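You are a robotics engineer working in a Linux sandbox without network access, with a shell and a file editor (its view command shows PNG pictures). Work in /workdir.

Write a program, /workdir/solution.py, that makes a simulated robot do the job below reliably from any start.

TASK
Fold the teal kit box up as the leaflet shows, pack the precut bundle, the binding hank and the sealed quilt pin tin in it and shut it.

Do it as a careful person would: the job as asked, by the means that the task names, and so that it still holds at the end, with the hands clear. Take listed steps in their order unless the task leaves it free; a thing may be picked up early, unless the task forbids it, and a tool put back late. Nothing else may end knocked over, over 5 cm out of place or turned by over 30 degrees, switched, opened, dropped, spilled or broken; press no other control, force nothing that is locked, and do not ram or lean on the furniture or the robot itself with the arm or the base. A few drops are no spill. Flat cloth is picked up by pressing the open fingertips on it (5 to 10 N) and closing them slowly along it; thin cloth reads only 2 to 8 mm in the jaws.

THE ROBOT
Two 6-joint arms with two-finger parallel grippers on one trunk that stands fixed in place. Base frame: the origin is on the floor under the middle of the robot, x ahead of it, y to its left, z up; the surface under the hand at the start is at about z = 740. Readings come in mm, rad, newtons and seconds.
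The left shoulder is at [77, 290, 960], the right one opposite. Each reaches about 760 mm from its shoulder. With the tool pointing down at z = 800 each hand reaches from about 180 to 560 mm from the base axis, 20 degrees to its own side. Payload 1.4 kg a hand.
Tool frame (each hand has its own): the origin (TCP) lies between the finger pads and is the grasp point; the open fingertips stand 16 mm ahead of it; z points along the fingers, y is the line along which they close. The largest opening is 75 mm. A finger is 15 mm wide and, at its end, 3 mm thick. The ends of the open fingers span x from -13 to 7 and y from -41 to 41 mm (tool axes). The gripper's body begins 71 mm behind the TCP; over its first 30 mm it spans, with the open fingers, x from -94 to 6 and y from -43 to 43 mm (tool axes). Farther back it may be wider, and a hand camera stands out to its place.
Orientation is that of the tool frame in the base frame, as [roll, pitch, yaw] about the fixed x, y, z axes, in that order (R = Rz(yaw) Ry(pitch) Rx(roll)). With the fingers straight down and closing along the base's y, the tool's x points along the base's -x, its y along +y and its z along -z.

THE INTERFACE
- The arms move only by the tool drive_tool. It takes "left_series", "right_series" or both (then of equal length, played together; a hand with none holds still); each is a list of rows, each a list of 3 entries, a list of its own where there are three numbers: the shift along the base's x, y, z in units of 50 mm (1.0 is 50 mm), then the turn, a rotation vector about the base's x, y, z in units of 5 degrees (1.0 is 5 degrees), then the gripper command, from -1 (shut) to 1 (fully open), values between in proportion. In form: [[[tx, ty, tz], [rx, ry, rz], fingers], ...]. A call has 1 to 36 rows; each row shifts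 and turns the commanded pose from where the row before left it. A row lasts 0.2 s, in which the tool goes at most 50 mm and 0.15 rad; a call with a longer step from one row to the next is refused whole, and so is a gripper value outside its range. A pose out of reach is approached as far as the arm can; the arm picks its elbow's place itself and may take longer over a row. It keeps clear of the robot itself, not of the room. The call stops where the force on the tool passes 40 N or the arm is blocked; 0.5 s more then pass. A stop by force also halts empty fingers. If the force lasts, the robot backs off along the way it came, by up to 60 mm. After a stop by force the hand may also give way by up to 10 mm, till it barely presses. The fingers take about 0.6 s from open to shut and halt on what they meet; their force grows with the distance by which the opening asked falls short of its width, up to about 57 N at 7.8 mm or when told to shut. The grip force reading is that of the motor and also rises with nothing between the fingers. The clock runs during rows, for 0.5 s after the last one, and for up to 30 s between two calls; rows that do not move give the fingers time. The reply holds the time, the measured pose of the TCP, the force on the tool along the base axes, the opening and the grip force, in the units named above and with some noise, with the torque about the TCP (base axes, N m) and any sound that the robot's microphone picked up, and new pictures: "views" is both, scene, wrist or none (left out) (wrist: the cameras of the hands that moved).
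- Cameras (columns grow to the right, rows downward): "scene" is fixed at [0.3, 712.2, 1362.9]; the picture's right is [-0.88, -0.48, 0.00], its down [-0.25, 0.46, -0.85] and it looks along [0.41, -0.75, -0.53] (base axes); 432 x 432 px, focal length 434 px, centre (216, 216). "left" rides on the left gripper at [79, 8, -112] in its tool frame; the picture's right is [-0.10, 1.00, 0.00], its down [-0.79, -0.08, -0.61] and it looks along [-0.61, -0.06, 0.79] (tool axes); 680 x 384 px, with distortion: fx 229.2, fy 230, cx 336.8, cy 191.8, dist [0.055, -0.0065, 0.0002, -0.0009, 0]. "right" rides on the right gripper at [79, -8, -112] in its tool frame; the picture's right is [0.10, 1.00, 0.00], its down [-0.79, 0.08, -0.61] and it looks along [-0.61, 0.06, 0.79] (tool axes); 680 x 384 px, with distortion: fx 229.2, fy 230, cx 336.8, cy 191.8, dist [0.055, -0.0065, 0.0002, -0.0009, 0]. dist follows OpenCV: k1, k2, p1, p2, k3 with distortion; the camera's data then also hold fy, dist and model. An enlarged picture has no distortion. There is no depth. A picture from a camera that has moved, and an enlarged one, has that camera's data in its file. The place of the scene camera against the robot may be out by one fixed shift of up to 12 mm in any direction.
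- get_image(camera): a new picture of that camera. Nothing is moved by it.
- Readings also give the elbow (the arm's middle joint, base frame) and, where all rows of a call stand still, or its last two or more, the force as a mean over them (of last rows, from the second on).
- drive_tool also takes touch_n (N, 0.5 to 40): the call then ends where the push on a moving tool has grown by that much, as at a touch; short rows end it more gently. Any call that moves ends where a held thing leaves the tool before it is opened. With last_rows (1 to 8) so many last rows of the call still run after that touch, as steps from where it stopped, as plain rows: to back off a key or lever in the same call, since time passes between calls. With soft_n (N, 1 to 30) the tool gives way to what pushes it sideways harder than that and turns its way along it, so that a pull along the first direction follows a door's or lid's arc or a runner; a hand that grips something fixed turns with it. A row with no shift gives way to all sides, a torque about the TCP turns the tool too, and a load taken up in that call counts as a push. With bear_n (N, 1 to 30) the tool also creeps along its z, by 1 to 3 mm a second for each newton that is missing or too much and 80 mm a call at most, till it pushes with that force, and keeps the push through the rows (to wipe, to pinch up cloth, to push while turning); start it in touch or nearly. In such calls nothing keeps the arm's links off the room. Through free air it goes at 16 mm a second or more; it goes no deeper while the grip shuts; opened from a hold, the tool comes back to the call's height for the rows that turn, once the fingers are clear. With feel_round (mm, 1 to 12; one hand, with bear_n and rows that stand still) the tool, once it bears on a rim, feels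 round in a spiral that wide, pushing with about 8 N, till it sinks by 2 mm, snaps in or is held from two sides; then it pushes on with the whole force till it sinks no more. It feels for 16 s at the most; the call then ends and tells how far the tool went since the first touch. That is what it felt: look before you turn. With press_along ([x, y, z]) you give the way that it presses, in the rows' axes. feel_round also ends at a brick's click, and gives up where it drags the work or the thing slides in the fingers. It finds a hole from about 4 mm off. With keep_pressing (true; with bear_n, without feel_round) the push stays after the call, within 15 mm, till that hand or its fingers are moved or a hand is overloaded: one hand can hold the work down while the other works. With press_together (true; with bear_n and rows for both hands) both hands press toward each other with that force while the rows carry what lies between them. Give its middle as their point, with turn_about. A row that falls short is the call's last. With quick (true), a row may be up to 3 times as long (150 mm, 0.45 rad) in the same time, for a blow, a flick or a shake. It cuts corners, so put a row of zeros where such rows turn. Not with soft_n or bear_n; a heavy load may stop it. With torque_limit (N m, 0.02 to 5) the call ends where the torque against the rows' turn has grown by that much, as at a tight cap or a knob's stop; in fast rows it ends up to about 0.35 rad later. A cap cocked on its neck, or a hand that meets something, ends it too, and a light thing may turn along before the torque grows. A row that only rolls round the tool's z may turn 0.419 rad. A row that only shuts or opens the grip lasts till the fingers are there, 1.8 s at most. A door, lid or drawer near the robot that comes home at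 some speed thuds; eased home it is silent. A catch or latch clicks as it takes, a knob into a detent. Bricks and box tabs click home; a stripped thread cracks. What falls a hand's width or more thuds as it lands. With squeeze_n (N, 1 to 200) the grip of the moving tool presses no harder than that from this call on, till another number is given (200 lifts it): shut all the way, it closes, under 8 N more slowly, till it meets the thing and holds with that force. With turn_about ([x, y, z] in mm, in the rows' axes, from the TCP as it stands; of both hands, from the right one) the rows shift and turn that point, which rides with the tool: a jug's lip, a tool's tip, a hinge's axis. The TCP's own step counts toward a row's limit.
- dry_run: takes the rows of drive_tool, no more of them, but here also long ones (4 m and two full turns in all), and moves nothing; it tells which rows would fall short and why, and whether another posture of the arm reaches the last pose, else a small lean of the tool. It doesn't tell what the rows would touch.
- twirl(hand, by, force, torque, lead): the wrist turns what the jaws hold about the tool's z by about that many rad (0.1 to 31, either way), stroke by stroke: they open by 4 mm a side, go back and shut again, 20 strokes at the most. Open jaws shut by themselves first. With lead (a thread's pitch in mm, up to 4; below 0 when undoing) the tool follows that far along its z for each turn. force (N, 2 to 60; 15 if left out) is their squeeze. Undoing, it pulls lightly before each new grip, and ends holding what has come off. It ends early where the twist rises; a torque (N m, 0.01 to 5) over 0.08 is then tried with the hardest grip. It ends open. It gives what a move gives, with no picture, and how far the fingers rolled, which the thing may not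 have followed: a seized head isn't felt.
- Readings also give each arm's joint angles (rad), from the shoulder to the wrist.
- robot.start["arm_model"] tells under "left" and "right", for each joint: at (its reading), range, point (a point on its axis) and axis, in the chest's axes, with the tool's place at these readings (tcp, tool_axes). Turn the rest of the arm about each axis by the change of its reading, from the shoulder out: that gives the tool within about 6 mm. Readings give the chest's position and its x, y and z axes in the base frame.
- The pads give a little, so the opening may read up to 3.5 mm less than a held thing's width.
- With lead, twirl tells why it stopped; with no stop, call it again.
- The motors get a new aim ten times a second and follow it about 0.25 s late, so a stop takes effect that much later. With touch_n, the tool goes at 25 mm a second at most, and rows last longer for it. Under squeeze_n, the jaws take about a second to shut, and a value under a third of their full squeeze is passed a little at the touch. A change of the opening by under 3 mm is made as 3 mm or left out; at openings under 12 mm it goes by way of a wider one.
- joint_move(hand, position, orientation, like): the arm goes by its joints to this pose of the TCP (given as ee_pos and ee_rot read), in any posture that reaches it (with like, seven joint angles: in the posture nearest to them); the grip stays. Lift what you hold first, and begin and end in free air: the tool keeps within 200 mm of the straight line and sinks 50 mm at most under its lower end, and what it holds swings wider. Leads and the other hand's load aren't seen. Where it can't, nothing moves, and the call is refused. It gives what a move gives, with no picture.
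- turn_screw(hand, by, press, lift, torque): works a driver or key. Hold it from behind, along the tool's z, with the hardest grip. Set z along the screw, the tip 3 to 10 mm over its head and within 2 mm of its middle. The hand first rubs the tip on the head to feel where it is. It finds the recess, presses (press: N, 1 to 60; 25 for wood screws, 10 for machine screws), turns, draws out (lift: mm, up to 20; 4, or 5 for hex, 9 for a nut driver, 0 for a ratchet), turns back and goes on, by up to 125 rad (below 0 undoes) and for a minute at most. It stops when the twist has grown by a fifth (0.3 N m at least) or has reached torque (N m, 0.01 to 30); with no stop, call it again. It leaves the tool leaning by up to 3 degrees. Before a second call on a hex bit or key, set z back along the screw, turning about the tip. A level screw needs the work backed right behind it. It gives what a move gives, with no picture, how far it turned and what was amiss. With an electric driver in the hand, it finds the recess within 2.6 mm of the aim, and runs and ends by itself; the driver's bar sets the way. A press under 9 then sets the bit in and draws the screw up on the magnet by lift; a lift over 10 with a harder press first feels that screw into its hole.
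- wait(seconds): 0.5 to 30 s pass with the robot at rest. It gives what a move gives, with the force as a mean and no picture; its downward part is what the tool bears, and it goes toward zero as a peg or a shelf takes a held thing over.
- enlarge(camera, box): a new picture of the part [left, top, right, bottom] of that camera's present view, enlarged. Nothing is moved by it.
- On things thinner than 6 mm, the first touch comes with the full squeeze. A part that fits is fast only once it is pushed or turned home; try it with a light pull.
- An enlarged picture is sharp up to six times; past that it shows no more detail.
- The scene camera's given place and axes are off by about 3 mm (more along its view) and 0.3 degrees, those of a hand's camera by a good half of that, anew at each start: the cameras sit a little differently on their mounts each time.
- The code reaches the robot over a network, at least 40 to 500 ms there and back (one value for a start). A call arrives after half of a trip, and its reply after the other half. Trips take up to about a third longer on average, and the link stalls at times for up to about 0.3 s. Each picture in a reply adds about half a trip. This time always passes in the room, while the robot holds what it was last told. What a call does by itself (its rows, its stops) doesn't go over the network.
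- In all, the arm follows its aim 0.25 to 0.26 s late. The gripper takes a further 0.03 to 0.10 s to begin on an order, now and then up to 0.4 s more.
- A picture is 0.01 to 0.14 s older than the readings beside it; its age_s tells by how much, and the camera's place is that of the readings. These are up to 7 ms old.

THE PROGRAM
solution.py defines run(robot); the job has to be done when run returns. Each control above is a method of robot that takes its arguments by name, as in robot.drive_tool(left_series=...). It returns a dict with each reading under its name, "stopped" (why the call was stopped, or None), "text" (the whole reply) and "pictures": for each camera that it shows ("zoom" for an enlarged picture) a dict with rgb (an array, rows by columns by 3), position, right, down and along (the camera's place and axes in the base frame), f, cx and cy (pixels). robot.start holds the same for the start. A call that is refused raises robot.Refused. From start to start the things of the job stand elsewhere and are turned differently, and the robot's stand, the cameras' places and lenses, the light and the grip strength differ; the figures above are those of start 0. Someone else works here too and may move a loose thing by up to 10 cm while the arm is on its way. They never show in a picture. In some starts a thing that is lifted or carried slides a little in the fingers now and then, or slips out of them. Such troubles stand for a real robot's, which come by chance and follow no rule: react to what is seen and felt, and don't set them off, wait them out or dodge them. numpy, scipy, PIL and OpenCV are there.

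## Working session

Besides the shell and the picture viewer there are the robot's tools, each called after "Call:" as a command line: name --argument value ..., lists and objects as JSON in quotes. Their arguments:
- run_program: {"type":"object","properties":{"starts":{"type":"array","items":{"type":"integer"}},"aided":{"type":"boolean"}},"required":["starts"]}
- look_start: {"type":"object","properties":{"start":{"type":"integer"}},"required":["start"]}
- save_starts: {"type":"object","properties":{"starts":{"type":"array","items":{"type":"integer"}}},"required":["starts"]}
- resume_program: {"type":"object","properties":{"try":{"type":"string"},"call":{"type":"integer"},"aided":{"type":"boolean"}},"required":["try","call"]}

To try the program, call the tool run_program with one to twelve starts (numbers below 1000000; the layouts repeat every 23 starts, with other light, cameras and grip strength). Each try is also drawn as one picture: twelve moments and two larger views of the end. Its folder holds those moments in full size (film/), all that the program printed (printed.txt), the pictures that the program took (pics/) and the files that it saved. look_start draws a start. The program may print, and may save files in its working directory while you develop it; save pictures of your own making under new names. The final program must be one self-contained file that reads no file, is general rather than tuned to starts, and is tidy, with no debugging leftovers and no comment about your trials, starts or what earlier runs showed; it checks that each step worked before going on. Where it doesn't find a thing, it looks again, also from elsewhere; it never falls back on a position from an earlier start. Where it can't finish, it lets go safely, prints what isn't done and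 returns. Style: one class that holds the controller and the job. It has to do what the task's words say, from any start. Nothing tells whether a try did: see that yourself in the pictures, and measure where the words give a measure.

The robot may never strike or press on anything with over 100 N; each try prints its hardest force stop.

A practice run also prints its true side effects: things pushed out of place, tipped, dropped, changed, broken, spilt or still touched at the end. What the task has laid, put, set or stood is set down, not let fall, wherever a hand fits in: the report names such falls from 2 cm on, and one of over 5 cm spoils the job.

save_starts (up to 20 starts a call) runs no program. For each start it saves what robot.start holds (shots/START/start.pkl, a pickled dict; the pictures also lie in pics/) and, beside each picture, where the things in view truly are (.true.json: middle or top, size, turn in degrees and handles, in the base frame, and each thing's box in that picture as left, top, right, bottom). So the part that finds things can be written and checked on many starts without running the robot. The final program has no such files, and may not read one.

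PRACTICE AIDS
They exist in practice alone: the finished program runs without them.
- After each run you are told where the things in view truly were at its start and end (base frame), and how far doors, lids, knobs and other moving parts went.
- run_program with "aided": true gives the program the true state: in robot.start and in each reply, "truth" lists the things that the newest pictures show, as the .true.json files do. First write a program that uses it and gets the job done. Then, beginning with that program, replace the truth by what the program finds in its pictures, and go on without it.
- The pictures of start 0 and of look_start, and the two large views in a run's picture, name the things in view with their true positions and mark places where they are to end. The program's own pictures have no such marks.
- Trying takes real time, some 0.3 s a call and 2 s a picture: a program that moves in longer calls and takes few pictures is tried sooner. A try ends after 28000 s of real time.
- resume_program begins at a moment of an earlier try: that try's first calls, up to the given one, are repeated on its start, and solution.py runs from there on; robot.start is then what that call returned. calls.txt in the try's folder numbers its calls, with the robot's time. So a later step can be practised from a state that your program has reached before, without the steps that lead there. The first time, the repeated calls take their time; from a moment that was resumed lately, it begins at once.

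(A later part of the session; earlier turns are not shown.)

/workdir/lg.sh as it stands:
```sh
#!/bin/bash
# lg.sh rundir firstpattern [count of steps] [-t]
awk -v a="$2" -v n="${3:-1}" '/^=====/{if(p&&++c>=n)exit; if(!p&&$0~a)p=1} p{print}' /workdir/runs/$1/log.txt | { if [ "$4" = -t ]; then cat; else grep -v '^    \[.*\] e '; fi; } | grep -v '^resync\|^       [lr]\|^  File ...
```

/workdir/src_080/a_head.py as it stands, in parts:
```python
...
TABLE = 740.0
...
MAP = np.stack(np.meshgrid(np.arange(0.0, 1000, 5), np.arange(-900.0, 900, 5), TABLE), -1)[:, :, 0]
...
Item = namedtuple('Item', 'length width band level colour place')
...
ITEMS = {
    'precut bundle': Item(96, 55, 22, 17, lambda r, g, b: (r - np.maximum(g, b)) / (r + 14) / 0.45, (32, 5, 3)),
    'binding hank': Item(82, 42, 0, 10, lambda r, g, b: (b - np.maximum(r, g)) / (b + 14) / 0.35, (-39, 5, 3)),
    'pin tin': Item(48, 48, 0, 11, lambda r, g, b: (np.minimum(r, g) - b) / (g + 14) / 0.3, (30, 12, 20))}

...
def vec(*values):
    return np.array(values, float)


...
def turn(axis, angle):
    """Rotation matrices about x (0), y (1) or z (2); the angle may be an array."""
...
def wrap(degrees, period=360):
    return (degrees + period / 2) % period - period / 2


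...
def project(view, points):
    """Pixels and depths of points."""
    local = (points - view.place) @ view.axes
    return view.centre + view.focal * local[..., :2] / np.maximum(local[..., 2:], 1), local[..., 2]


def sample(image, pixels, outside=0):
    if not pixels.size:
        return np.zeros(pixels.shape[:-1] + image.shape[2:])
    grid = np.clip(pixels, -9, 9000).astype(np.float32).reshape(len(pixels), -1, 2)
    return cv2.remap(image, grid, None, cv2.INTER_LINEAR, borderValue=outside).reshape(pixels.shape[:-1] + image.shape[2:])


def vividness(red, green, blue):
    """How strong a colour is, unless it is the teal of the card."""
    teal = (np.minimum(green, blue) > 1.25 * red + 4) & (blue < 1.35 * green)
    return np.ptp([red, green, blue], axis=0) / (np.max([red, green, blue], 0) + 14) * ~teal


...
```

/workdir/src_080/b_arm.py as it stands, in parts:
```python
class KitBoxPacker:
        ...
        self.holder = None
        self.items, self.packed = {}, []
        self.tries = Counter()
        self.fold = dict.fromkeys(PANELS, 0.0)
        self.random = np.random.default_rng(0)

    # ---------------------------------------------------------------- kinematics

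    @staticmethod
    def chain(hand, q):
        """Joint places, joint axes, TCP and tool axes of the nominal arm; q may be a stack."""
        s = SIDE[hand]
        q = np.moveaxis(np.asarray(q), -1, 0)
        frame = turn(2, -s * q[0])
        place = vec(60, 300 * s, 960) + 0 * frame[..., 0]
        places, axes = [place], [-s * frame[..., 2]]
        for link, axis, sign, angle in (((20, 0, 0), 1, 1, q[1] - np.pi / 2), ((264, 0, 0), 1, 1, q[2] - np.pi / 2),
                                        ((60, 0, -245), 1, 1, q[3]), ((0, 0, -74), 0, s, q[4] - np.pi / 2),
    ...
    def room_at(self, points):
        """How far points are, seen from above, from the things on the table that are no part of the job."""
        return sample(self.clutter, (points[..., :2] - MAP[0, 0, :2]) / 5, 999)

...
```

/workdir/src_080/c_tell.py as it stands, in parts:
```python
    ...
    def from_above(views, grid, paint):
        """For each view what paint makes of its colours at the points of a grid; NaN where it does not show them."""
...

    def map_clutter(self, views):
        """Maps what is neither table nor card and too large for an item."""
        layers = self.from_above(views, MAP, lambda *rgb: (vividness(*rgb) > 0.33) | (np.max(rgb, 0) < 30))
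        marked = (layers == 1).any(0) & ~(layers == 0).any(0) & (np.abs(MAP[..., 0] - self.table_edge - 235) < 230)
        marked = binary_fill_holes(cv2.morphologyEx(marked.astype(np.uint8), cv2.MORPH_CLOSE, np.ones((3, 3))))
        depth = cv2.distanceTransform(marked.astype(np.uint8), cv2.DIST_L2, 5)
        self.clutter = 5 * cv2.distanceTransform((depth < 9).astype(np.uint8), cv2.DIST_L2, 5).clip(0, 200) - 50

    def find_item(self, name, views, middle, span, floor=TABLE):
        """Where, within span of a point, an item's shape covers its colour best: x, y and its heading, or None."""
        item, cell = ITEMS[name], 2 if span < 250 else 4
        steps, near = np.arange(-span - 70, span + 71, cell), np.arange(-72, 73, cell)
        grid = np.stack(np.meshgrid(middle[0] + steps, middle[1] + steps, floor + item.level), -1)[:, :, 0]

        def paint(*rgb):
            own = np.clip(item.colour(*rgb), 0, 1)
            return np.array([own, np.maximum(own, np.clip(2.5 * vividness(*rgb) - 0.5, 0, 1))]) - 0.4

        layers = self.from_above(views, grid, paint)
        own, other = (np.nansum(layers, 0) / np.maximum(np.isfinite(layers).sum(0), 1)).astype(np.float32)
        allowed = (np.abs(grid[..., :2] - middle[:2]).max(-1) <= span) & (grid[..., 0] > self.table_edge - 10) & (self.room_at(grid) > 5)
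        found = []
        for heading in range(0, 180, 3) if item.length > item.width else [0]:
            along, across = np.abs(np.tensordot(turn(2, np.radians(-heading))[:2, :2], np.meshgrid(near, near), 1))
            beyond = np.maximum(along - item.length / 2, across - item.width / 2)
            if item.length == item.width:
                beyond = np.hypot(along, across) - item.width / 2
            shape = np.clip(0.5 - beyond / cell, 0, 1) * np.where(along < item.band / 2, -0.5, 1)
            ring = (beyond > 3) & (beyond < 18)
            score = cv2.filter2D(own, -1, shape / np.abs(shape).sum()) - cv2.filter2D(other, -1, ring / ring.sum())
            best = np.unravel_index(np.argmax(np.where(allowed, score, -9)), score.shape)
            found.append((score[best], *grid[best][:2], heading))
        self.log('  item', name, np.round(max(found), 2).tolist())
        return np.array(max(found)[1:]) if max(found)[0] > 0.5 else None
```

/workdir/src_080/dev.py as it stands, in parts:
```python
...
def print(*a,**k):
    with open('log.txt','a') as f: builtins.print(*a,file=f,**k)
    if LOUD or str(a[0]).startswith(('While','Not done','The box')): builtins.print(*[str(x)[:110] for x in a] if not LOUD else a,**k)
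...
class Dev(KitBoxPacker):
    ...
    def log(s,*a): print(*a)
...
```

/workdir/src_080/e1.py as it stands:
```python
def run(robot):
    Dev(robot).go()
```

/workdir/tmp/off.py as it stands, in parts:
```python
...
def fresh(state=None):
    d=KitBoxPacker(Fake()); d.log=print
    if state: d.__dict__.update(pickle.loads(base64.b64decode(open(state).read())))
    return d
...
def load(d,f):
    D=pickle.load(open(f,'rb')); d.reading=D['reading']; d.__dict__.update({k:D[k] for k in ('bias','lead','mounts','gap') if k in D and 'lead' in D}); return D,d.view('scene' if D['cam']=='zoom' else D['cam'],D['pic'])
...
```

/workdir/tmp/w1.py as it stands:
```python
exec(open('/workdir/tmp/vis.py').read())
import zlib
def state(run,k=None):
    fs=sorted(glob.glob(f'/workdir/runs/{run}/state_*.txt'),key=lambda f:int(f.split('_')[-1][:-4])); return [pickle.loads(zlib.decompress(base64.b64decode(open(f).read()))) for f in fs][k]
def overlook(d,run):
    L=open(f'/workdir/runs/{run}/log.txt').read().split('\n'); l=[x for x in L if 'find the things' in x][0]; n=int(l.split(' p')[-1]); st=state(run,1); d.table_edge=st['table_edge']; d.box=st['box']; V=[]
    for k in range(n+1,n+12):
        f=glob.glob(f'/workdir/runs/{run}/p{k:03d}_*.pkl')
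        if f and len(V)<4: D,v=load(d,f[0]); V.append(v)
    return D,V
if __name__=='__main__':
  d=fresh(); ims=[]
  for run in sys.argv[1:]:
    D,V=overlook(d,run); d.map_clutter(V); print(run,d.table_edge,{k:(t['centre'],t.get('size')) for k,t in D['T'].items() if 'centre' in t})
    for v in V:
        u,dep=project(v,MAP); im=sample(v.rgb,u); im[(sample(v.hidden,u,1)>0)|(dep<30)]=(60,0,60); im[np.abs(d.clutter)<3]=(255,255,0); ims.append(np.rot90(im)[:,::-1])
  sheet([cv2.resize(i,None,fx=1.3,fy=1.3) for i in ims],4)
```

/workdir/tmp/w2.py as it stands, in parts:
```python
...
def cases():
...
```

View /workdir/tmp/a.png

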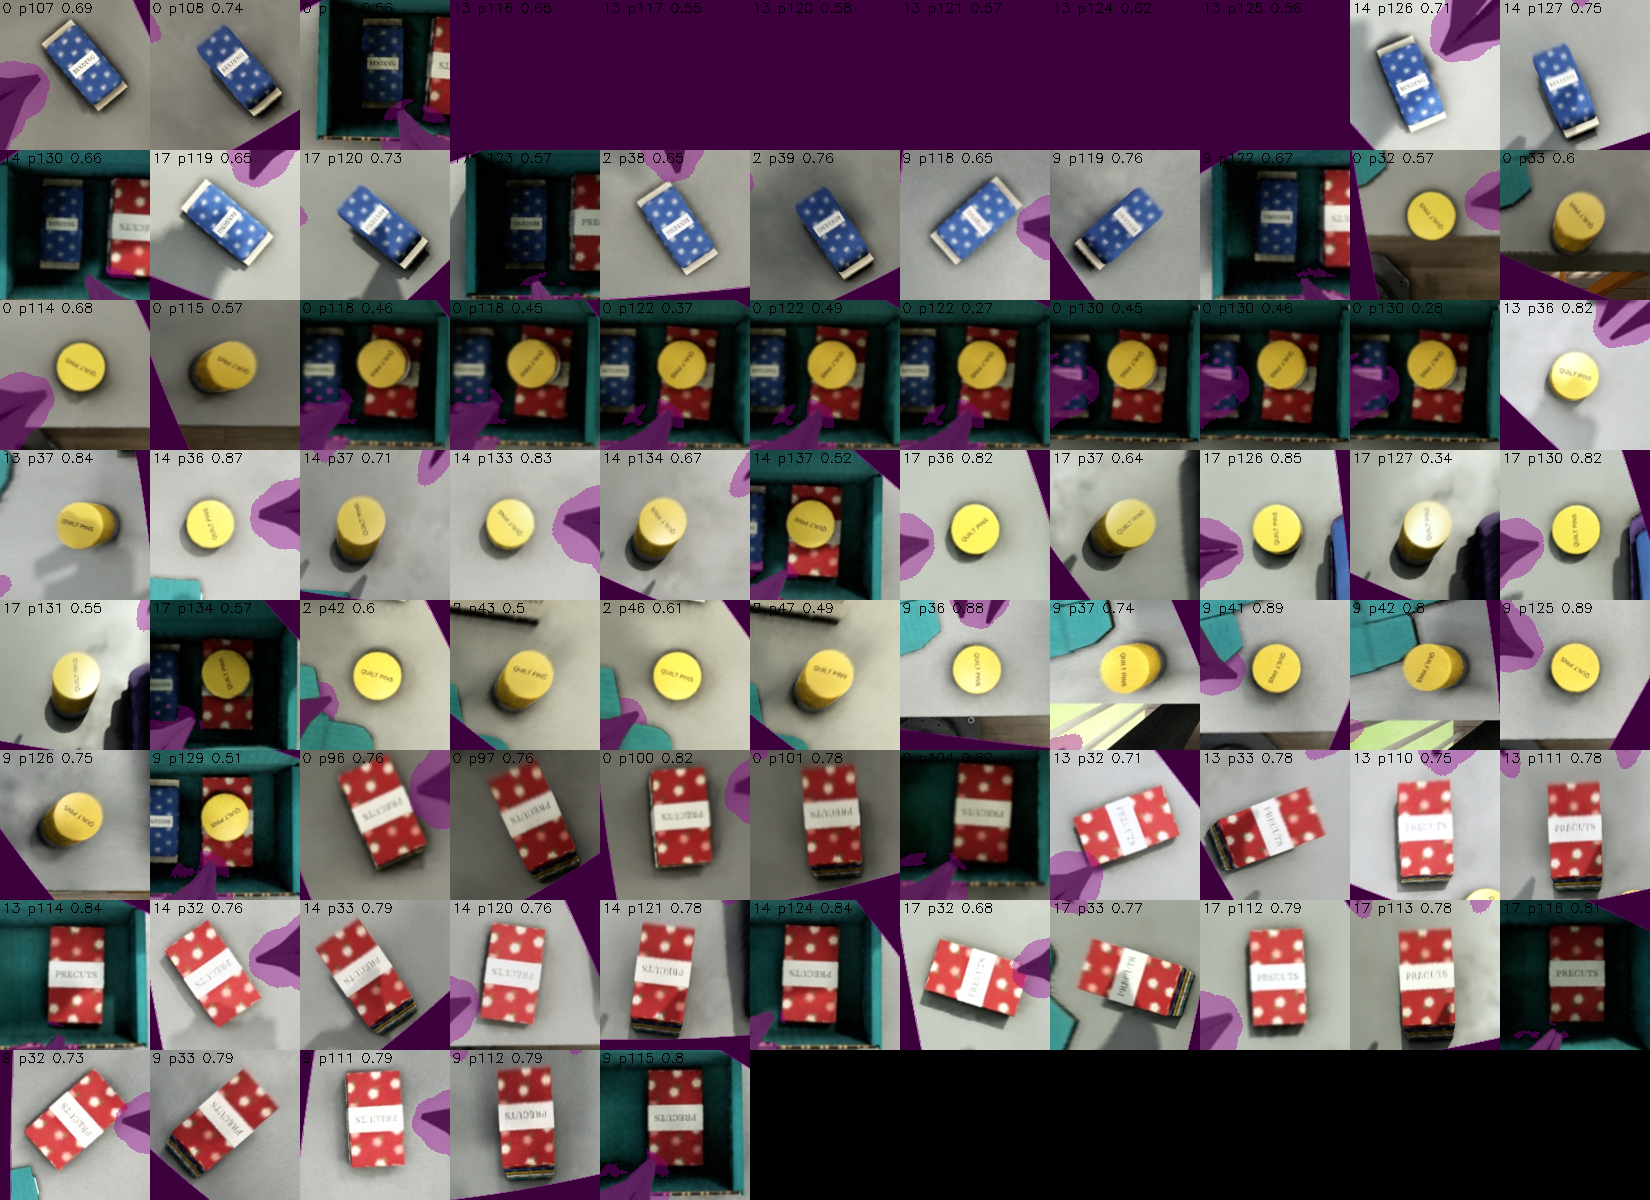

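```bash
cd /workdir; python3 - <<'E'
import re
p='src/c_tell.py'; s=open(p).read()
a=s.index('    @staticmethod\n    def from_above'); b=s.index('    def overlook')
s=s[:a]+'''    def from_above(self, views, grid, paint):
        """For each view what paint makes of its colours at the points of a grid; NaN where it does not show them.

        The colours are first balanced so that the table is grey.
        """
        layers = []
        for view in views:
            pixel, depth = project(view, grid)
            shown = (sample(view.hidden, pixel, 1) == 0) & (depth > 30)
            rgb, on_table = sample(view.rgb, pixel).astype(np.float32), grid[..., 0] > self.table_edge
            plain = rgb[shown & on_table & (np.ptp(rgb, axis=-1) < 0.3 * rgb.max(-1)) & (rgb.min(-1) > 50)]
            if len(plain) > 500:
                rgb /= np.median(plain / plain.mean(1, keepdims=True), axis=0)
            layers.append(np.where(shown, paint(*np.moveaxis(rgb, -1, 0)) * on_table, np.nan))
        return np.array(layers)

'''+s[b:]
a=s.index('    def map_clutter')
s=s[:a]+'''    def map_clutter(self, views):
        """Maps what is neither table nor card and too large for an item."""
        layers = self.from_above(views, MAP, lambda *rgb: (vividness(*rgb) > 0.25) | (np.max(rgb, 0) < 30))
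        marked = ((layers == 1).any(0) & ~(layers == 0).any(0) & (MAP[..., 0] < self.table_edge + 465)).astype(np.uint8)
        cores = cv2.GaussianBlur(marked.astype(np.float32), (0, 0), 8) > 0.55
        pieces = cv2.connectedComponents(cv2.morphologyEx(marked, cv2.MORPH_OPEN, np.ones((3, 3))))[1]
        clutter = np.zeros_like(marked)
        for piece in set(pieces[cores]) - {0}:
            cv2.fillConvexPoly(clutter, cv2.convexHull(cv2.findNonZero((pieces == piece).astype(np.uint8))), 1)
        self.clutter = 5 * cv2.distanceTransform(1 - clutter, cv2.DIST_L2, 5).clip(0, 200) - 5

    def find_item(self, name, views, middle, span, floor=TABLE):
        """Where, within span of a point, an item's shape covers its colour best: x, y and its heading, or None."""
        item, cell = ITEMS[name], 2 if span < 250 else 4
        steps, near = np.arange(-span - 70, span + 71, cell), np.arange(-72, 73, cell)
        grid = np.stack(np.meshgrid(middle[0] + steps, middle[1] + steps, floor + item.level), -1)[:, :, 0]
        layers = self.from_above(views, grid, lambda *rgb: np.clip(item.colour(*rgb), 0, 1) - 0.25)
        colour = (np.nansum(layers, 0) / np.maximum(np.isfinite(layers).sum(0), 1) + 0.25).astype(np.float32)
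        allowed = (np.abs(grid[..., :2] - middle[:2]).max(-1) <= span) & (self.room_at(grid) > 0)
        found = []
        for heading in range(0, 180, 3) if item.length > item.width else [0]:
            along, across = np.abs(np.tensordot(turn(2, np.radians(-heading))[:2, :2], np.meshgrid(near, near), 1))
            beyond = np.maximum(along - item.length / 2, across - item.width / 2)
            if item.length == item.width:
                beyond = np.hypot(along, across) - item.width / 2
            shape = np.clip(0.5 - beyond / cell, 0, 1) * np.where(along < item.band / 2, -0.5, 1)
            ring = (beyond > 3) & (beyond < 22)
            score = cv2.filter2D(colour, -1, shape / shape.clip(0).sum() - 1.6 * ring / ring.sum())
            best = np.unravel_index(np.argmax(np.where(allowed, score, -9)), score.shape)
            found.append((score[best], *grid[best][:2], heading))
        self.log('  item', name, np.round(max(found), 2).tolist())
        return np.array(max(found)[1:]) if max(found)[0] > 0.4 else None
'''
open(p,'w').write(s)
p='src/a_head.py'; s=open(p).read()
s=s.replace("(r + 14) / 0.45, (32","(r + 14) / 0.3 - 0.3, (32").replace("Item(82, 42, 0, 10, lambda r, g, b: (b - np.maximum(r, g)) / (b + 14) / 0.35,","Item(82, 42, 12, 12, lambda r, g, b: (b - np.maximum(r, g)) / (b + 14) / 0.2 - 0.25,").replace("(g + 14) / 0.3, (30","(g + 14) / 0.16 - 0.4, (30")
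open(p,'w').write(s)
E
grep -n "def room_at" -A8 src/b_arm.py; grep -n "room_at" src/*.py | cut -c1-170
cat > tmp/w3.py <<'E'
exec(open('/workdir/tmp/w2.py').read().split("if __name__")[0])
from multiprocessing import Pool
d=fresh(); np.set_printoptions(precision=2)
def one(run):
    out=[]; L=[]; d.log=lambda *a:L.append(a[-1]); D,V=overlook(d,run); d.map_clutter(V); T0=D['T']
    def rec(kind,name,t,n):
        l=L[-1]; out.append((kind,name,l[0],*(vec(*l[1:3])-t['centre'][:2]),wrap(l[3]-t['yaw']-90,180)*(name!='pin tin'),run[9:],n))
    for name in ITEMS:
        d.find_item(name,V,vec(500,0),800); rec('over',name,T0[name],0)
        keep=d.clutter.copy(); c=vec(*T0[name]['centre']); d.clutter[np.linalg.norm(MAP[...,:2]-c[:2],axis=-1)<70]=-9; d.find_item(name,V,vec(500,0),800); rec('FALSE',name,T0[name],0)
        d.clutter=keep*0+99; d.clutter[np.linalg.norm(MAP[...,:2]-c[:2],axis=-1)<70]=-9; d.find_item(name,V,vec(500,0),800); rec('FALSEnc',name,T0[name],0); d.clutter=keep
    for r,n,name,sc,step in cases():
        if r.endswith(run):
            D,v=load(d,glob.glob(r+f'/p{n:03d}_*.pkl')[0]); t=D['T'][name]; c=vec(*t['centre'])
            if project(v,c[None])[1][0]<30 or (run=='080_start13' and 'hank' in name): continue
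            d.find_item(name,[v],c,150,c[2]-8.5); rec('box' if c[2]>750.5 else 'near',name,t,n)
    return out
with Pool(2) as P: R=sum(P.map(one,[os.path.basename(r) for r in sorted(glob.glob('/workdir/runs/08*'))]),[])
for name in ITEMS:
    for kind in ('over','near','box','FALSE','FALSEnc'):
        A=[r for r in R if r[:2]==(kind,name)]; X=np.array([r[2:6] for r in A]); w=(max if kind[0]=='F' else min)(A,key=lambda r:r[2]); print(name,kind,len(A),np.percentile(X[:,0],(0,25,50,100)),np.abs(X[:,1:]).max(0) if kind[0]!='F' else '',w[2:5] if kind[0]=='F' else '',w[6:])
E
time python3 tmp/w3.py; python3 tmp/w1.py 080_start13 080_start21 080_start5 080_start17 >/dev/null
```

```text
272:    def room_at(self, points):
273-        """How far points are, seen from above, from the things on the table that are no part of the job."""
274-        return sample(self.clutter, (points[..., :2] - MAP[0, 0, :2]) / 5, 999)
275-
276-    def clearances(self, hand, q, gap):
277-        """For a stack of joint readings, each sphere's room to the box, to the furniture and to the other arm."""
278-        centres, radii = self.spheres(hand, q, gap)
279-        x, y, z = np.moveaxis(centres, -1, 0)
280-        stand = np.maximum((self.table_edge or 225) + 465 - x, z - 1100)
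src/b_arm.py:272:    def room_at(self, points):
src/b_arm.py:283:        clutter = np.maximum(self.room_at(centres), z - TABLE - 100)
src/c_tell.py:47:        allowed = (np.abs(grid[..., :2] - middle[:2]).max(-1) <= span) & (self.room_at(grid) > 0)
src/d_work.py:81:        spots = spots[(self.room_at(spots[None])[0] > 55) & (np.abs(spots[:, 0] - self.table_edge - 230) < 175)]Traceback (most recent call last):
  File "/workdir/tmp/w3.py", line 1, in <module>
    exec(open('/workdir/tmp/w2.py').read().split("if __name__")[0])
    ~~~~^^^^^^^^^^^^^^^^^^^^^^^^^^^^^^^^^^^^^^^^^^^^^^^^^^^^^^^^^^^
  File "<string>", line 1
    exec(open('/workdir/tmp/w1.py').read().split("
                                                 ^
SyntaxError: unterminated string literal (detected at line 1)

real	0m0.060s
user	0m0.033s
sys	0m0.015s
```

View /workdir/tmp/a.png

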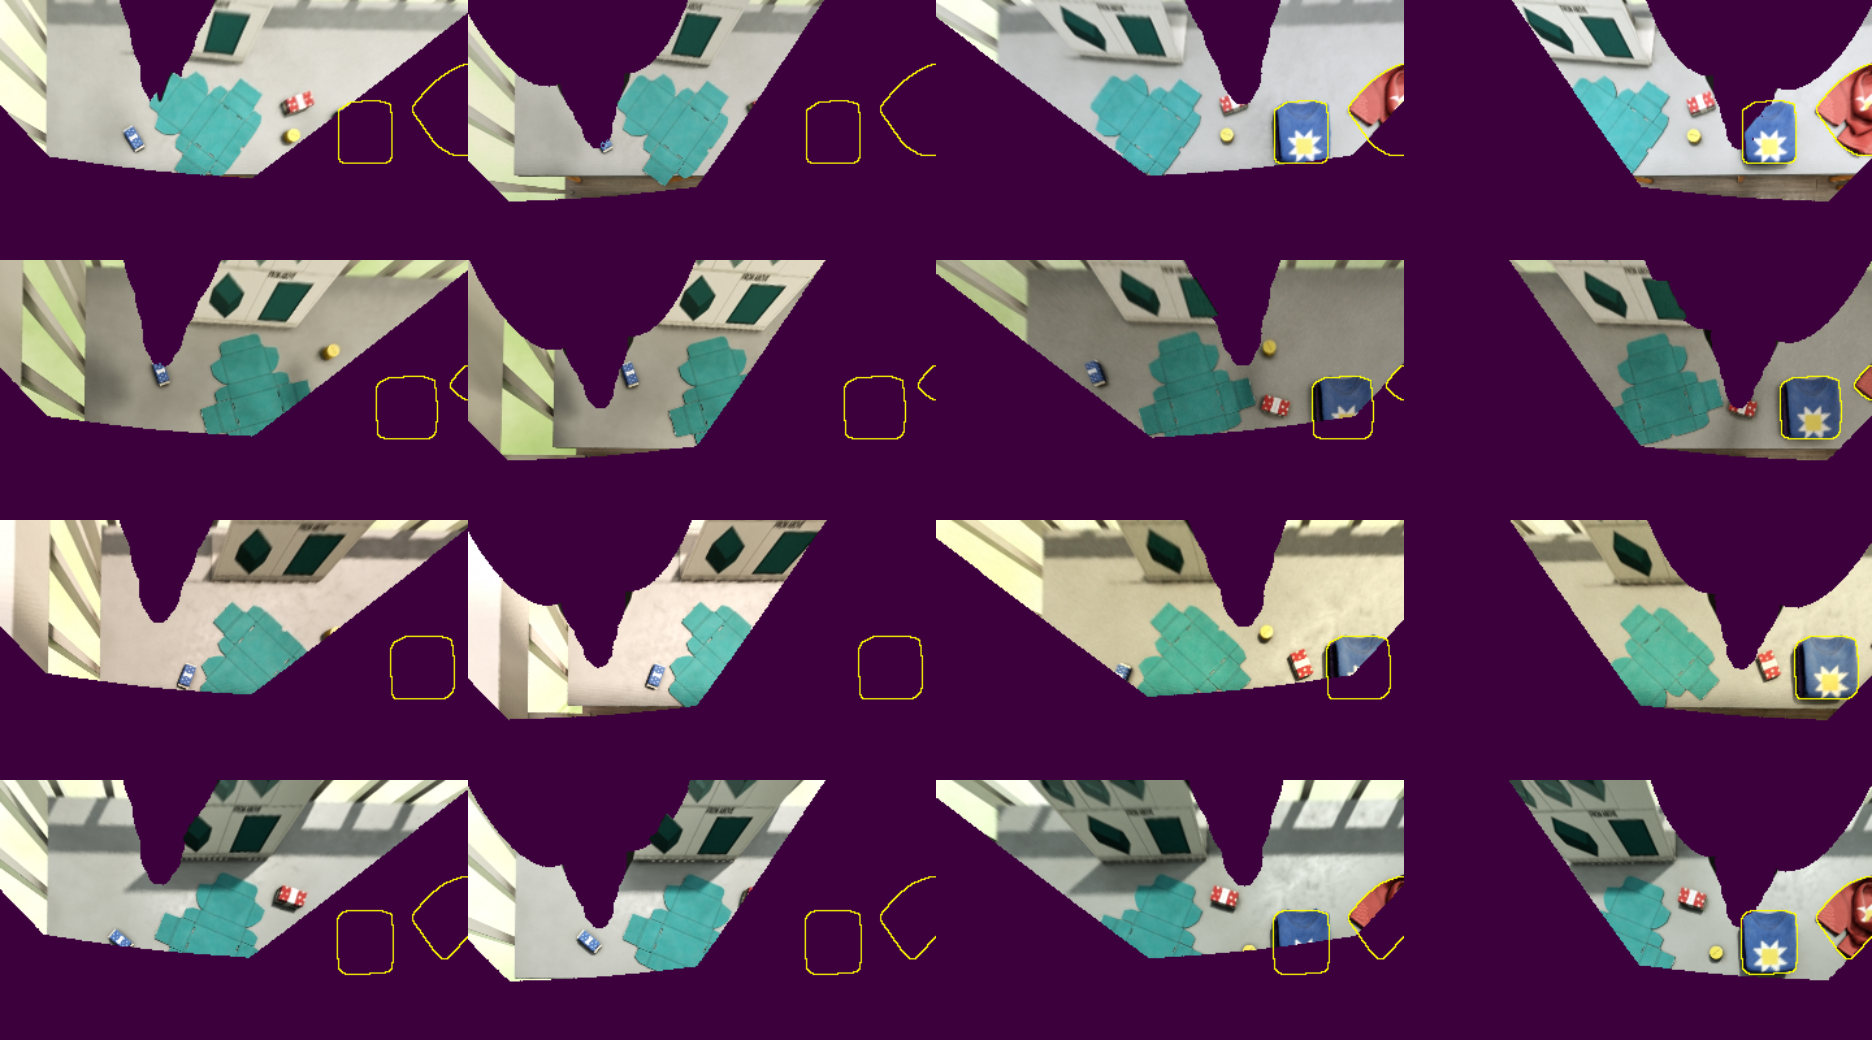

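```bash
cd /workdir; sed -i '1s/.*/exec(open("\/workdir\/tmp\/w1.py").read().rsplit("if __na"+"me__",1)[0])/' tmp/w2.py; sed -i '1s/.*/exec(open("\/workdir\/tmp\/w2.py").read().rsplit("if __na"+"me__",1)[0])/' tmp/w3.py; time python3 tmp/w3.py
```

```text
precut bundle over 8 [0.47 0.58 0.73 0.82] [12.  9.  3.]  ('13', 0)
precut bundle near 20 [0.66 0.75 0.79 0.84] [14. 12.  2.]  ('17', 32)
precut bundle box 5 [0.79 0.81 0.83 0.84] [12. 14.  3.]  ('9', 115)
precut bundle FALSE 8 [0.2  0.27 0.32 0.37]  (0.37, np.float64(53.0), np.float64(41.0)) ('14', 0)
precut bundle FALSEnc 8 [0.23 0.27 0.3  0.37]  (0.37, np.float64(53.0), np.float64(41.0)) ('14', 0)
binding hank over 8 [0.64 0.75 0.81 0.85] [10. 11.  7.]  ('21', 0)
binding hank near 10 [0.79 0.83 0.83 0.87] [16. 14.  2.]  ('2', 38)
binding hank box 4 [0.71 0.74 0.77 0.81] [12. 12.  3.]  ('17', 123)
binding hank FALSE 8 [0.06 0.11 0.12 0.13]  (0.13, np.float64(913.0), np.float64(-453.0)) ('17', 0)
binding hank FALSEnc 8 [0.37 0.4  0.43 0.48]  (0.48, np.float64(-52.0), np.float64(-1029.0)) ('14', 0)
pin tin over 8 [0.46 0.68 0.79 0.97] [13. 18.  0.]  ('21', 0)
pin tin near 26 [0.36 0.75 0.84 1.  ] [16. 16.  0.]  ('17', 127)
pin tin box 11 [0.75 0.75 0.78 0.9 ] [12. 14.  0.]  ('0', 118)
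pin tin FALSE 8 [0.08 0.1  0.12 0.26]  (0.26, np.float64(621.0), np.float64(369.0)) ('5', 0)
pin tin FALSEnc 8 [0.48 0.51 0.53 0.6 ]  (0.6, np.float64(-246.0), np.float64(-368.0)) ('2', 0)
real	0m22.986s
user	0m42.213s
sys	0m0.784s
```

```bash
cd /workdir; cat >> tmp/w3.py <<'E'
for run in sorted({r[6] for r in R}):
    print(run,' | '.join(kind+' '+' '.join(f"{r[1].split()[-1][0]}{r[3]:.0f},{r[4]:.0f}" for r in R if r[6]==run and r[0]==kind) for kind in ('over','near','box')))
E
python3 tmp/w3.py | tail -8; for s in 0 2 9 14 17; do grep '^look' runs/080_start$s/log.txt | awk 'NR%6==1' | sed 's/.*\] \[/[/;s/\].*/]/' | tr '\n' ' '; echo; done
```

```text
0 over b-2,7 h10,-8 t13,-6 | near t10,-8 t16,-10 b14,-8 b8,-8 b8,-8 b8,-8 h10,-10 h16,-6 t8,-6 t12,-16 | box b12,-10 h12,-10 t10,-4 t10,-4 t10,-8 t10,-8 t10,-8 t12,-6 t12,-6 t12,-6
13 over b-12,0 h-3,1 t-2,-2 | near b-2,-2 b-4,4 t-2,-2 t-2,0 b-4,0 b-6,0 | box b0,-2
14 over b1,9 h-4,11 t-4,18 | near b0,12 b2,10 t0,14 t10,12 b0,12 b0,12 h-10,12 h-2,14 t2,14 t10,8 | box b0,14 h0,12 t0,14
17 over b-10,-3 h5,-1 t-4,-2 | near b-4,-2 b-4,-6 t-6,0 t4,-12 b-4,-4 b-4,-2 h2,-2 h8,4 t-4,-2 t-8,0 t-6,-2 t-4,2 | box b0,-2 h2,-4 t2,-2
2 over b-2,-2 h-3,-1 t-6,0 | near h-2,-2 h4,-2 t-2,-2 t6,-10 t-2,-2 t6,-10 | box 
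21 over b-7,-2 h-4,0 t-8,1 | near  | box 
5 over b-3,-1 h2,-5 t-3,-3 | near  | box 
9 over b-2,-1 h6,-4 t5,-3 | near b4,-2 b4,0 t4,-2 t6,0 t6,-2 t6,4 b6,0 b6,-2 h4,-2 h6,-6 t8,-2 t12,-10 | box b6,-2 h8,-4 t6,-2
[ 8.2 -6.  -0.2] [11.8 -7.1 -0.3] [11.5 -6.9 -0.8] [10.1 -9.8 -0.6] 
[-0.9 -3.4 -0.3] 
[ 5.9 -3.1  0.5] [ 7.  -1.3  0. ] [ 8.3 -0.2  0.3] [ 7.5 -3.7  0.1] [ 7.2 -4.6  0.1] [ 9.2 -0.8  0.2] 
[-2.9 13.2  0.1] [-0.5 12.2  1.5] [ 0.6 13.7  1.2] [-0.6 13.8  0.7] [ 1.2 11.8  1.1] [-0.5 12.   0.4] [-1.3 12.8 -0.1] 
[-0.1 -2.1 -0.4] [ 1.7 -1.1  0.2] [-3.1 -3.8 -0.1] [ 1.4 -1.1 -0. ] [ 0.2 -0.7 -0.4] [ 0.7 -4.5 -0.7] [-0.9 -2.7 -1. ] 
```

```bash
cd /workdir; sed -i 's/Item(82, 42, 12, 12,/Item(82, 42, 12, 16,/; s/Item(48, 48, 0, 11,/Item(48, 48, 0, 15,/' src/a_head.py; sed -i 's/max(found)\[0\] > 0.4 else/max(found)[0] > 0.3 else/' src/c_tell.py; python3 tmp/w3.py | grep -v FALSEnc
```

```text
precut bundle over 8 [0.47 0.58 0.73 0.82] [12.  9.  3.]  ('13', 0)
precut bundle near 20 [0.66 0.75 0.79 0.84] [14. 12.  2.]  ('17', 32)
precut bundle box 5 [0.79 0.81 0.83 0.84] [12. 14.  3.]  ('9', 115)
precut bundle FALSE 8 [0.2  0.27 0.32 0.37]  (0.37, np.float64(53.0), np.float64(41.0)) ('14', 0)
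binding hank over 8 [0.56 0.71 0.8  0.84] [ 8. 11.  7.]  ('21', 0)
binding hank near 10 [0.76 0.8  0.81 0.85] [10. 12.  2.]  ('2', 38)
binding hank box 4 [0.68 0.72 0.74 0.79] [12. 12.  2.]  ('17', 123)
binding hank FALSE 8 [0.09 0.1  0.12 0.14]  (0.14, np.float64(-92.0), np.float64(-933.0)) ('14', 0)
pin tin over 8 [0.37 0.61 0.74 0.97] [12. 10.  0.]  ('21', 0)
pin tin near 26 [0.37 0.82 0.87 1.  ] [12. 14.  0.]  ('17', 127)
pin tin box 11 [0.77 0.77 0.81 0.91] [10. 14.  0.]  ('0', 118)
pin tin FALSE 8 [0.07 0.09 0.11 0.25]  (0.25, np.float64(-36.0), np.float64(57.0)) ('21', 0)
0 over b-2,7 h6,-8 t9,-6 | near t10,-8 t10,-6 b14,-8 b8,-8 b8,-8 b8,-8 h10,-10 h10,-10 t8,-6 t8,-6 | box b12,-10 h12,-8 t10,-6 t10,-6 t10,-8 t10,-8 t10,-8 t10,-8 t10,-8 t10,-8
13 over b-12,0 h-3,1 t-6,-6 | near b-2,-2 b-4,4 t-2,0 t0,-6 b-4,0 b-6,0 | box b0,-2
14 over b1,9 h-8,11 t-8,10 | near b0,12 b2,10 t0,14 t2,14 b0,12 b0,12 h-10,12 h-8,12 t0,14 t2,12 | box b0,14 h0,12 t0,14
17 over b-10,-3 h5,-1 t-4,-2 | near b-4,-2 b-4,-6 t-6,0 t0,-6 b-4,-4 b-4,-2 h2,-2 h2,-2 t-4,-2 t-12,2 t-6,-2 t-10,2 | box b0,-2 h2,-2 t2,-2
2 over b-2,-2 h-3,-1 t-6,0 | near h-2,-2 h-2,-6 t-2,-2 t0,-4 t-2,-2 t0,-4 | box 
21 over b-7,-2 h-8,4 t-12,1 | near  | box 
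5 over b-3,-1 h2,-1 t-7,1 | near  | box 
9 over b-2,-1 h6,-4 t5,-7 | near b4,-2 b4,0 t4,-2 t6,-2 t6,-2 t8,-4 b6,0 b6,-2 h4,-2 h2,-2 t6,0 t8,-4 | box b6,-2 h8,-2 t8,0
```

```bash
cd /workdir; cat src/d_shut.py; ./lg.sh 080_start17 'shut the lid' 1
```

```text
    # ---------------------------------------------------------------- shutting the box

    def straddle(self, side, name, folds, x, y, lean, gap=0.0, ahead=None):
        """An aim with a panel between the fingers, which come from one side and lean so far off the panel's y.

        The place is one on the flat blank, as for the left side; ahead sets the finger on the inner face off the panel.
        """
        axes, shift = self.panel_frames(folds)[name]
        point, tool = sided(side, vec(x, y, 1.5 if ahead is None else 1.5 + ahead - gap / 2), leaning(0, lean))
        return self.aim(axes @ point + shift, axes @ turn(0, -np.pi / 2) @ tool, gap)

    def along_lid(self, side, force, folds=None):
        """A force given in the axes of the lid, as for the left side."""
        return self.box_frame()[1] @ self.panel_frames(folds)['lid'][0] @ (vec(SIDE[side], 1, 1) * force)

    def bend_wing(self, side):
        """Pinches a wing and turns it forward with the wrist."""
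        name = f'{side} wing'

        def at(angle, gap=0.0):
            return self.straddle(side, name, {name: angle}, -111, 179, 60, gap)

        self.approach(side, at(self.fold[name] + 8, 44), 45)
        self.log('width', self.grip(side, 0.0, 55))
        self.move(50, **{side: [at(angle) for angle in np.linspace(self.fold[name] + 8, 111, 7)]})
        self.note('over', side)
        self.move(50, **{side: [at(90), at(66)]})
        self.grip(side, 30.0)
        self.back_out(side, 45)
        self.fold[name] = 60
        self.note('free')

    def crimp(self, side, rows, lean, folds=None):
        """Sweeps a bent flap over with the front finger and then pinches it flat against the lid."""
        way = [self.straddle(side, 'lid', folds, x, y, lean, gap, ahead)._replace(force=self.along_lid(side, force, folds))
               for x, y, ahead, gap, *force in rows]
        self.approach(side, way[0], 30)
        self.push_along(side, way[1:3], most=3, within=4)
        self.note('part', side)
        self.push_along(side, way[3:-1], most=3, within=4)
        self.note('swept', side)
        self.move(30, squeeze_n=25, **{side: way[-1]})
        self.log('width', self.grip(side, 0.0, 25))
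        self.note('flat', side)

    def fold_wing(self, side):
        self.hold_box(OTHER[side], LID_POSE)
        if self.fold[f'{side} wing'] < 45:
            self.bend_wing(side)
        self.crimp(side, ((-124, 172, 28, 52, 0, 0, 0), (-100, 172, 28, 50, 0.8, 0, 0.2), (-87, 172, 30, 48, 2, 0, 0),
                          (-74, 172, 30, 40, 3, 0, -0.5), (-62, 172, 27, 32, 3, 0, 0), (-62, 172, 1.5, 0, 1.2, 0, 0)), 68)
        self.move(40, **{side: self.straddle(side, 'lid', None, -72, 172, 68, 48, 32)})
        self.back_out(side, 60)
        self.fold[f'{side} wing'] = 92
        self.look(side, box=(3, 3, 2), doubts={'lid': 6, f'{side} wing': 12})

    def bend_tuck(self):
        """Pinches the tuck and bends it with the wrist while the lid is laid back under the hand."""
        def at(back, ahead, force=0.0, pull=0.0, gap=0.0):
            folds = {'lid': 90 - self.fold['back'] - back, 'tuck': back + ahead}
            return self.straddle('right', 'tuck', folds, -20, 254, 30, gap)._replace(force=self.along_lid('right', (0, pull, -force), folds))

        self.hold_box('left', LID_POSE)
        back = 97 - self.fold['back'] - self.fold['lid']
        self.approach('right', at(back, 22, gap=50), 40)
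        self.move(30, squeeze_n=55, right=at(back, 22, 0.7))
        self.log('width', self.grip('right', 0.0, 55))
        self.move(left=self.aimed('left', force=self.force['left'] - 2.5 * self.box_frame()[1][:, 1]))
        with suppress(Setback):
            self.move(50, right=[at(*row) for row in ((25, 32, 2.5), (37, 42, 3.3), (48, 54, 4, 0.5), (58, 66, 4.6, 1.7), (66, 74, 5, 3))])
        self.note('over', 'right')
        self.move(60, right=[at(*row) for row in ((55, 50, 2), (40, 42, 0), (18, 52, -1), (-2, 60, -2))], left=[self.front_grip('left', 88, 15)] * 4)
        self.note('back', 'right')
        self.move(right=at(8, 62, gap=44))
        self.back_out('right', 50)
        self.fold.update(lid=-15, tuck=73)
        self.look('right', box=(3, 3, 2), doubts={'lid': 10, 'tuck': 12})

    def astride(self, rows):
        """Aims of the right hand with one fingertip on the tuck and the other on the lid.

        A row has the lid's opening, the tuck's angle, the tool's pitch and lean, the slack at the lid and the push down.
        """
        way = []
        for opening, tuck, pitch, lean, slack, push in rows:
            folds, pitched = {'lid': 180 - self.fold['back'] - opening, 'tuck': tuck}, turn(0, np.radians(pitch))
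            touch, (lid, normal) = self.on_panel('tuck', vec(22, 270, 0), folds)[0], self.on_panel('lid', vec(0, 200, 0), folds)
            gap = (lid - touch) @ normal / (pitched[:, 1] @ normal) + slack
            way.append(self.aim(touch + pitched @ (0, gap / 2, 6 * np.sin(np.radians(lean))), pitched @ leaning(180, lean), gap, -push * UP))
        return way

    def on_lid(self, opening, above=0.0, force=0.0):
        point = self.on_panel('lid', vec(-50, 208, -above), {'lid': 180 - self.fold['back'] - opening})[0]
        return self.aim(point, leaning(0, 38), 0.0, -force * UP)

    def shut_lid(self):
        self.hold_box('left', LID_POSE)
        start, tuck = 180 - self.fold['back'] - self.fold['lid'], self.fold['tuck']
        way = self.astride(((start, tuck, 0, 62, 22, 0.5), (start - 2, 88, 0, 62, 18, 1.5), (start - 4, 104, 0, 62, 14, 2.5),
                            (start - 7, 118, 0, 60, 8, 3.2), (90, 128, 0, 53, 1, 4.2), (83, 133, 2, 46, -1, 5), (78, 137, 5, 40, -1, 5.5)))
        self.approach('right', way[0]._replace(tip=way[0].tip + 18 * UP), 30)
        self.push_along('right', way[:4], most=3, speed=40, within=4)
        self.note('part', 'right')
        self.push_along('right', way[4:], most=4, speed=30, within=2)
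        self.note('vee', 'right')
        self.fold.update(lid=100 - self.fold['back'], tuck=138)
        self.let_go_box()
        self.travel('left', self.aim(vec(-185, -30, 140), leaning(0, 38)))
        self.note('alone', 'right')
        self.move(50, right=self.astride(((66, 137, 9, 33, -1, 4.5), (54, 137, 16, 33, -1, 3.5), (42, 137, 27, 33, -1, 3))))
        self.note('c42', 'right')
        self.push_along('right', self.astride(((32, 137, 37, 33, -1, 3), (24, 137, 45, 33, -1, 3), (17, 137, 52, 33, -1, 3))), most=3, speed=40)
        self.note('c17', 'right')
        self.fold.update(lid=163 - self.fold['back'])
        self.travel('left', self.on_lid(17, 30))
        self.move(30, left=[self.on_lid(17, 4), self.on_lid(17, 0, 2)])
        self.note('held', 'left')
        with suppress(Setback):
            self.move(30, right=self.astride(((17, 125, 52, 33, 4, 0),)))
        self.move(40, right=self.aimed('right', -25 * self.aimed('right').axes[:, 2] + 14 * UP, gap=50))
        self.back_out('right', 40)
        self.note('out', 'left')
        self.move(20, left=[self.on_lid(6, 0, 5), self.on_lid(-1, 0, 12)])
        self.note('press', 'left')
        self.withdraw('left', (0, 0, 110))
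        self.fold.update(lid=180 - self.fold['back'], tuck=90)
        self.look('left', 'right', box=(10, 10, 4), doubts={'lid': 9})
===== shut the lid @735 t=1304 p156
part r p=[22 57 164] err=[-1.2 -1.3 -2.2] F=[0 0 -1.8] w=44.4
 p157 [432 9 -89] lid=-12 tuck=117
vee r p=[22 28 143] err=[-1.7 -2.6 -1.5] F=[0 0 -4.3] w=28.2
 p158 [432 9 -89] lid=10 tuck=137
alone r p=[23 26 142] err=[-1.3 -4.4 -3.1] F=[0 0 -4.3] w=28.2
 p159 [433 10 -90] lid=12
c42 r p=[21 -19 103] err=[-0.7 -8.2 -4.4] F=[0 0 -3] w=28.4
 p160 [433 10 -90] lid=53 tuck=135
 moved precut bundle [444.0, -24.0, 752.0] [451.0, -25.0, 752.0] -88.0 0
 moved binding hank [442.0, 52.0, 751.0] [448.0, 51.0, 751.0] 92.0 0
 moved pin tin [452.0, -23.0, 769.0] [458.0, -25.0, 769.0] 21.0 0
 moved precut bundle [451.0, -25.0, 752.0] [458.0, -24.0, 752.0] -88.0 0
 moved binding hank [448.0, 51.0, 751.0] [455.0, 52.0, 751.0] 92.0 0
 moved pin tin [458.0, -25.0, 769.0] [465.0, -23.0, 769.0] 22.0 0
c17 r p=[25 -22 73] err=[-0.9 0.8 0.1] F=[0 0 -0.3] w=28.2
 p161 [452 7 -88] lid=75 tuck=124
held l p=[-51 -24 87] err=[-0.7 2.2 -0.9] F=[0 0 -2] w=0.0
 p162 [456 8 -87] lid=77 tuck=117
out l p=[-51 -24 85] err=[-1 1.6 -2.9] F=[0 0 -2] w=0.0
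 p163 [455 8 -87] tuck=98
press l p=[-57 -32 59] err=[-7.4 -1.4 -1 ] F=[0 0 -12] w=0.0
 p164 [455 9 -87] lid=91 tuck=88
 seen 322 443 [1.4 1.3 0.2 0.7] []
 seen 624 827 [1 0.9 0.2 0.5] []
look p168 [454.1 6.3 -88 ] [-0.9 -2.7 -1 ] lid=82/83 lbe=106/90 lt=91/80 li=93/99 rt=90/78 ri=87/101
The box is folded, packed and shut.
```

```bash
cd /workdir; cp -r src src_081pre; cat mont.py | head -20; ./lg.sh 080_start14 'shut the lid' 1 | grep -v moved | tail -12;  ./lg.sh 080_start9 'shut the lid' 1 | grep -v moved | tail -12; ls runs/080_start17/p16[2-9]*.png
python3 - <<'E'
from PIL import Image
import glob
fs=[glob.glob(f'/workdir/runs/080_start17/p{n}_*.png')[0] for n in (163,164,165,166,167,168)]
ims=[Image.open(f).convert('RGB') for f in fs]; ims=[i.resize((i.width*400//i.height,400)) for i in ims]
W=sum(i.width for i in ims[:3]); W2=sum(i.width for i in ims[3:]); o=Image.new('RGB',(max(W,W2),800)); x=0
for k,i in enumerate(ims):
    if k==3: x=0
    o.paste(i,(x,400*(k//3))); x+=i.width
o.save('/workdir/tmp/a.png')
E
```

```text
import sys,glob
from PIL import Image, ImageDraw
# usage: mont.py cols width pattern...
cols=int(sys.argv[1]);w=int(sys.argv[2]);fs=[]
for p in sys.argv[3:]: fs+=sorted(glob.glob(p))
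ims=[Image.open(f).convert('RGB') for f in fs]; ims=[i.resize((w,int(i.height*w/i.width)),Image.LANCZOS) for i in ims]
hs=[max(i.height for i in ims[k:k+cols]) for k in range(0,len(ims),cols)]
W=Image.new('RGB',(cols*w,sum(hs)))
for k,(f,i) in enumerate(zip(fs,ims)):
    ImageDraw.Draw(i).text((3,3),f.split('/')[-1][:-4],fill=(255,0,0),font_size=14); W.paste(i,((k%cols)*w,sum(hs[:k//cols])))
W.save('/workdir/tmp/a.png');print(W.size)
 p161 [431 -13 -91] lid=50 tuck=136
c17 r p=[23 -23 75] err=[-3.8 -0.2 2.4] F=[0 0 -0.5] w=28.2
 p162 [445 -13 -91] lid=73 tuck=129
held l p=[-49 -23 88] err=[1.1 2.9 0.4] F=[0 0 -2] w=0.0
 p163 [454 -12 -88] lid=76 tuck=108
out l p=[-49 -23 86] err=[0.6 3.5 -1.4] F=[0 0 -2] w=0.0
 p164 [456 -12 -87] tuck=100
press l p=[-57 -32 58] err=[-7 -1.5 -1.7] F=[0 0 -12] w=0.0
 p165 [455 -11 -87] lid=91 tuck=89
 seen 404 459 [1.4 1.2 0.2 0.7] []
look p167 [454 0.6 -86.2] [-1 11.6 0.8] lid=87/91 lbe=80/90 rfe=84/90 rbe=84/90 rt=96/81 ri=92/98
The box is folded, packed and shut.
 p154 [433 -2 -91] lid=51 tuck=135
c17 r p=[24 -24 73] err=[0.5 -0.7 0.4] F=[0 0 -0.3] w=28.0
 p155 [447 -2 -91] lid=74 tuck=128
held l p=[-51 -25 88] err=[-1.2 2.2 -0 ] F=[0 0 -2] w=0.0
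 p156 [453 -2 -89] lid=76 tuck=113
out l p=[-51 -25 85] err=[-1 1.6 -2.4] F=[0 0 -2] w=0.0
 p157 [454 -1 -88] tuck=99
press l p=[-56 -31 58] err=[-5.6 -0.3 -1.2] F=[0 0 -12] w=0.0
 p158 [452 2 -88] lid=91 tuck=89
 seen 382 461 [1.3 1.3 0.2 0.7] []
look p160 [458.4 0.6 -87.3] [6.4 -1.4 0.7] lid=88/91 lbe=84/90 li=100/91 rt=92/87 ri=87/92
The box is folded, packed and shut.
runs/080_start17/p162_zoom.png
runs/080_start17/p163_zoom.png
runs/080_start17/p164_zoom.png
runs/080_start17/p165_left.png
runs/080_start17/p166_right.png
runs/080_start17/p167_left.png
runs/080_start17/p168_right.png
```

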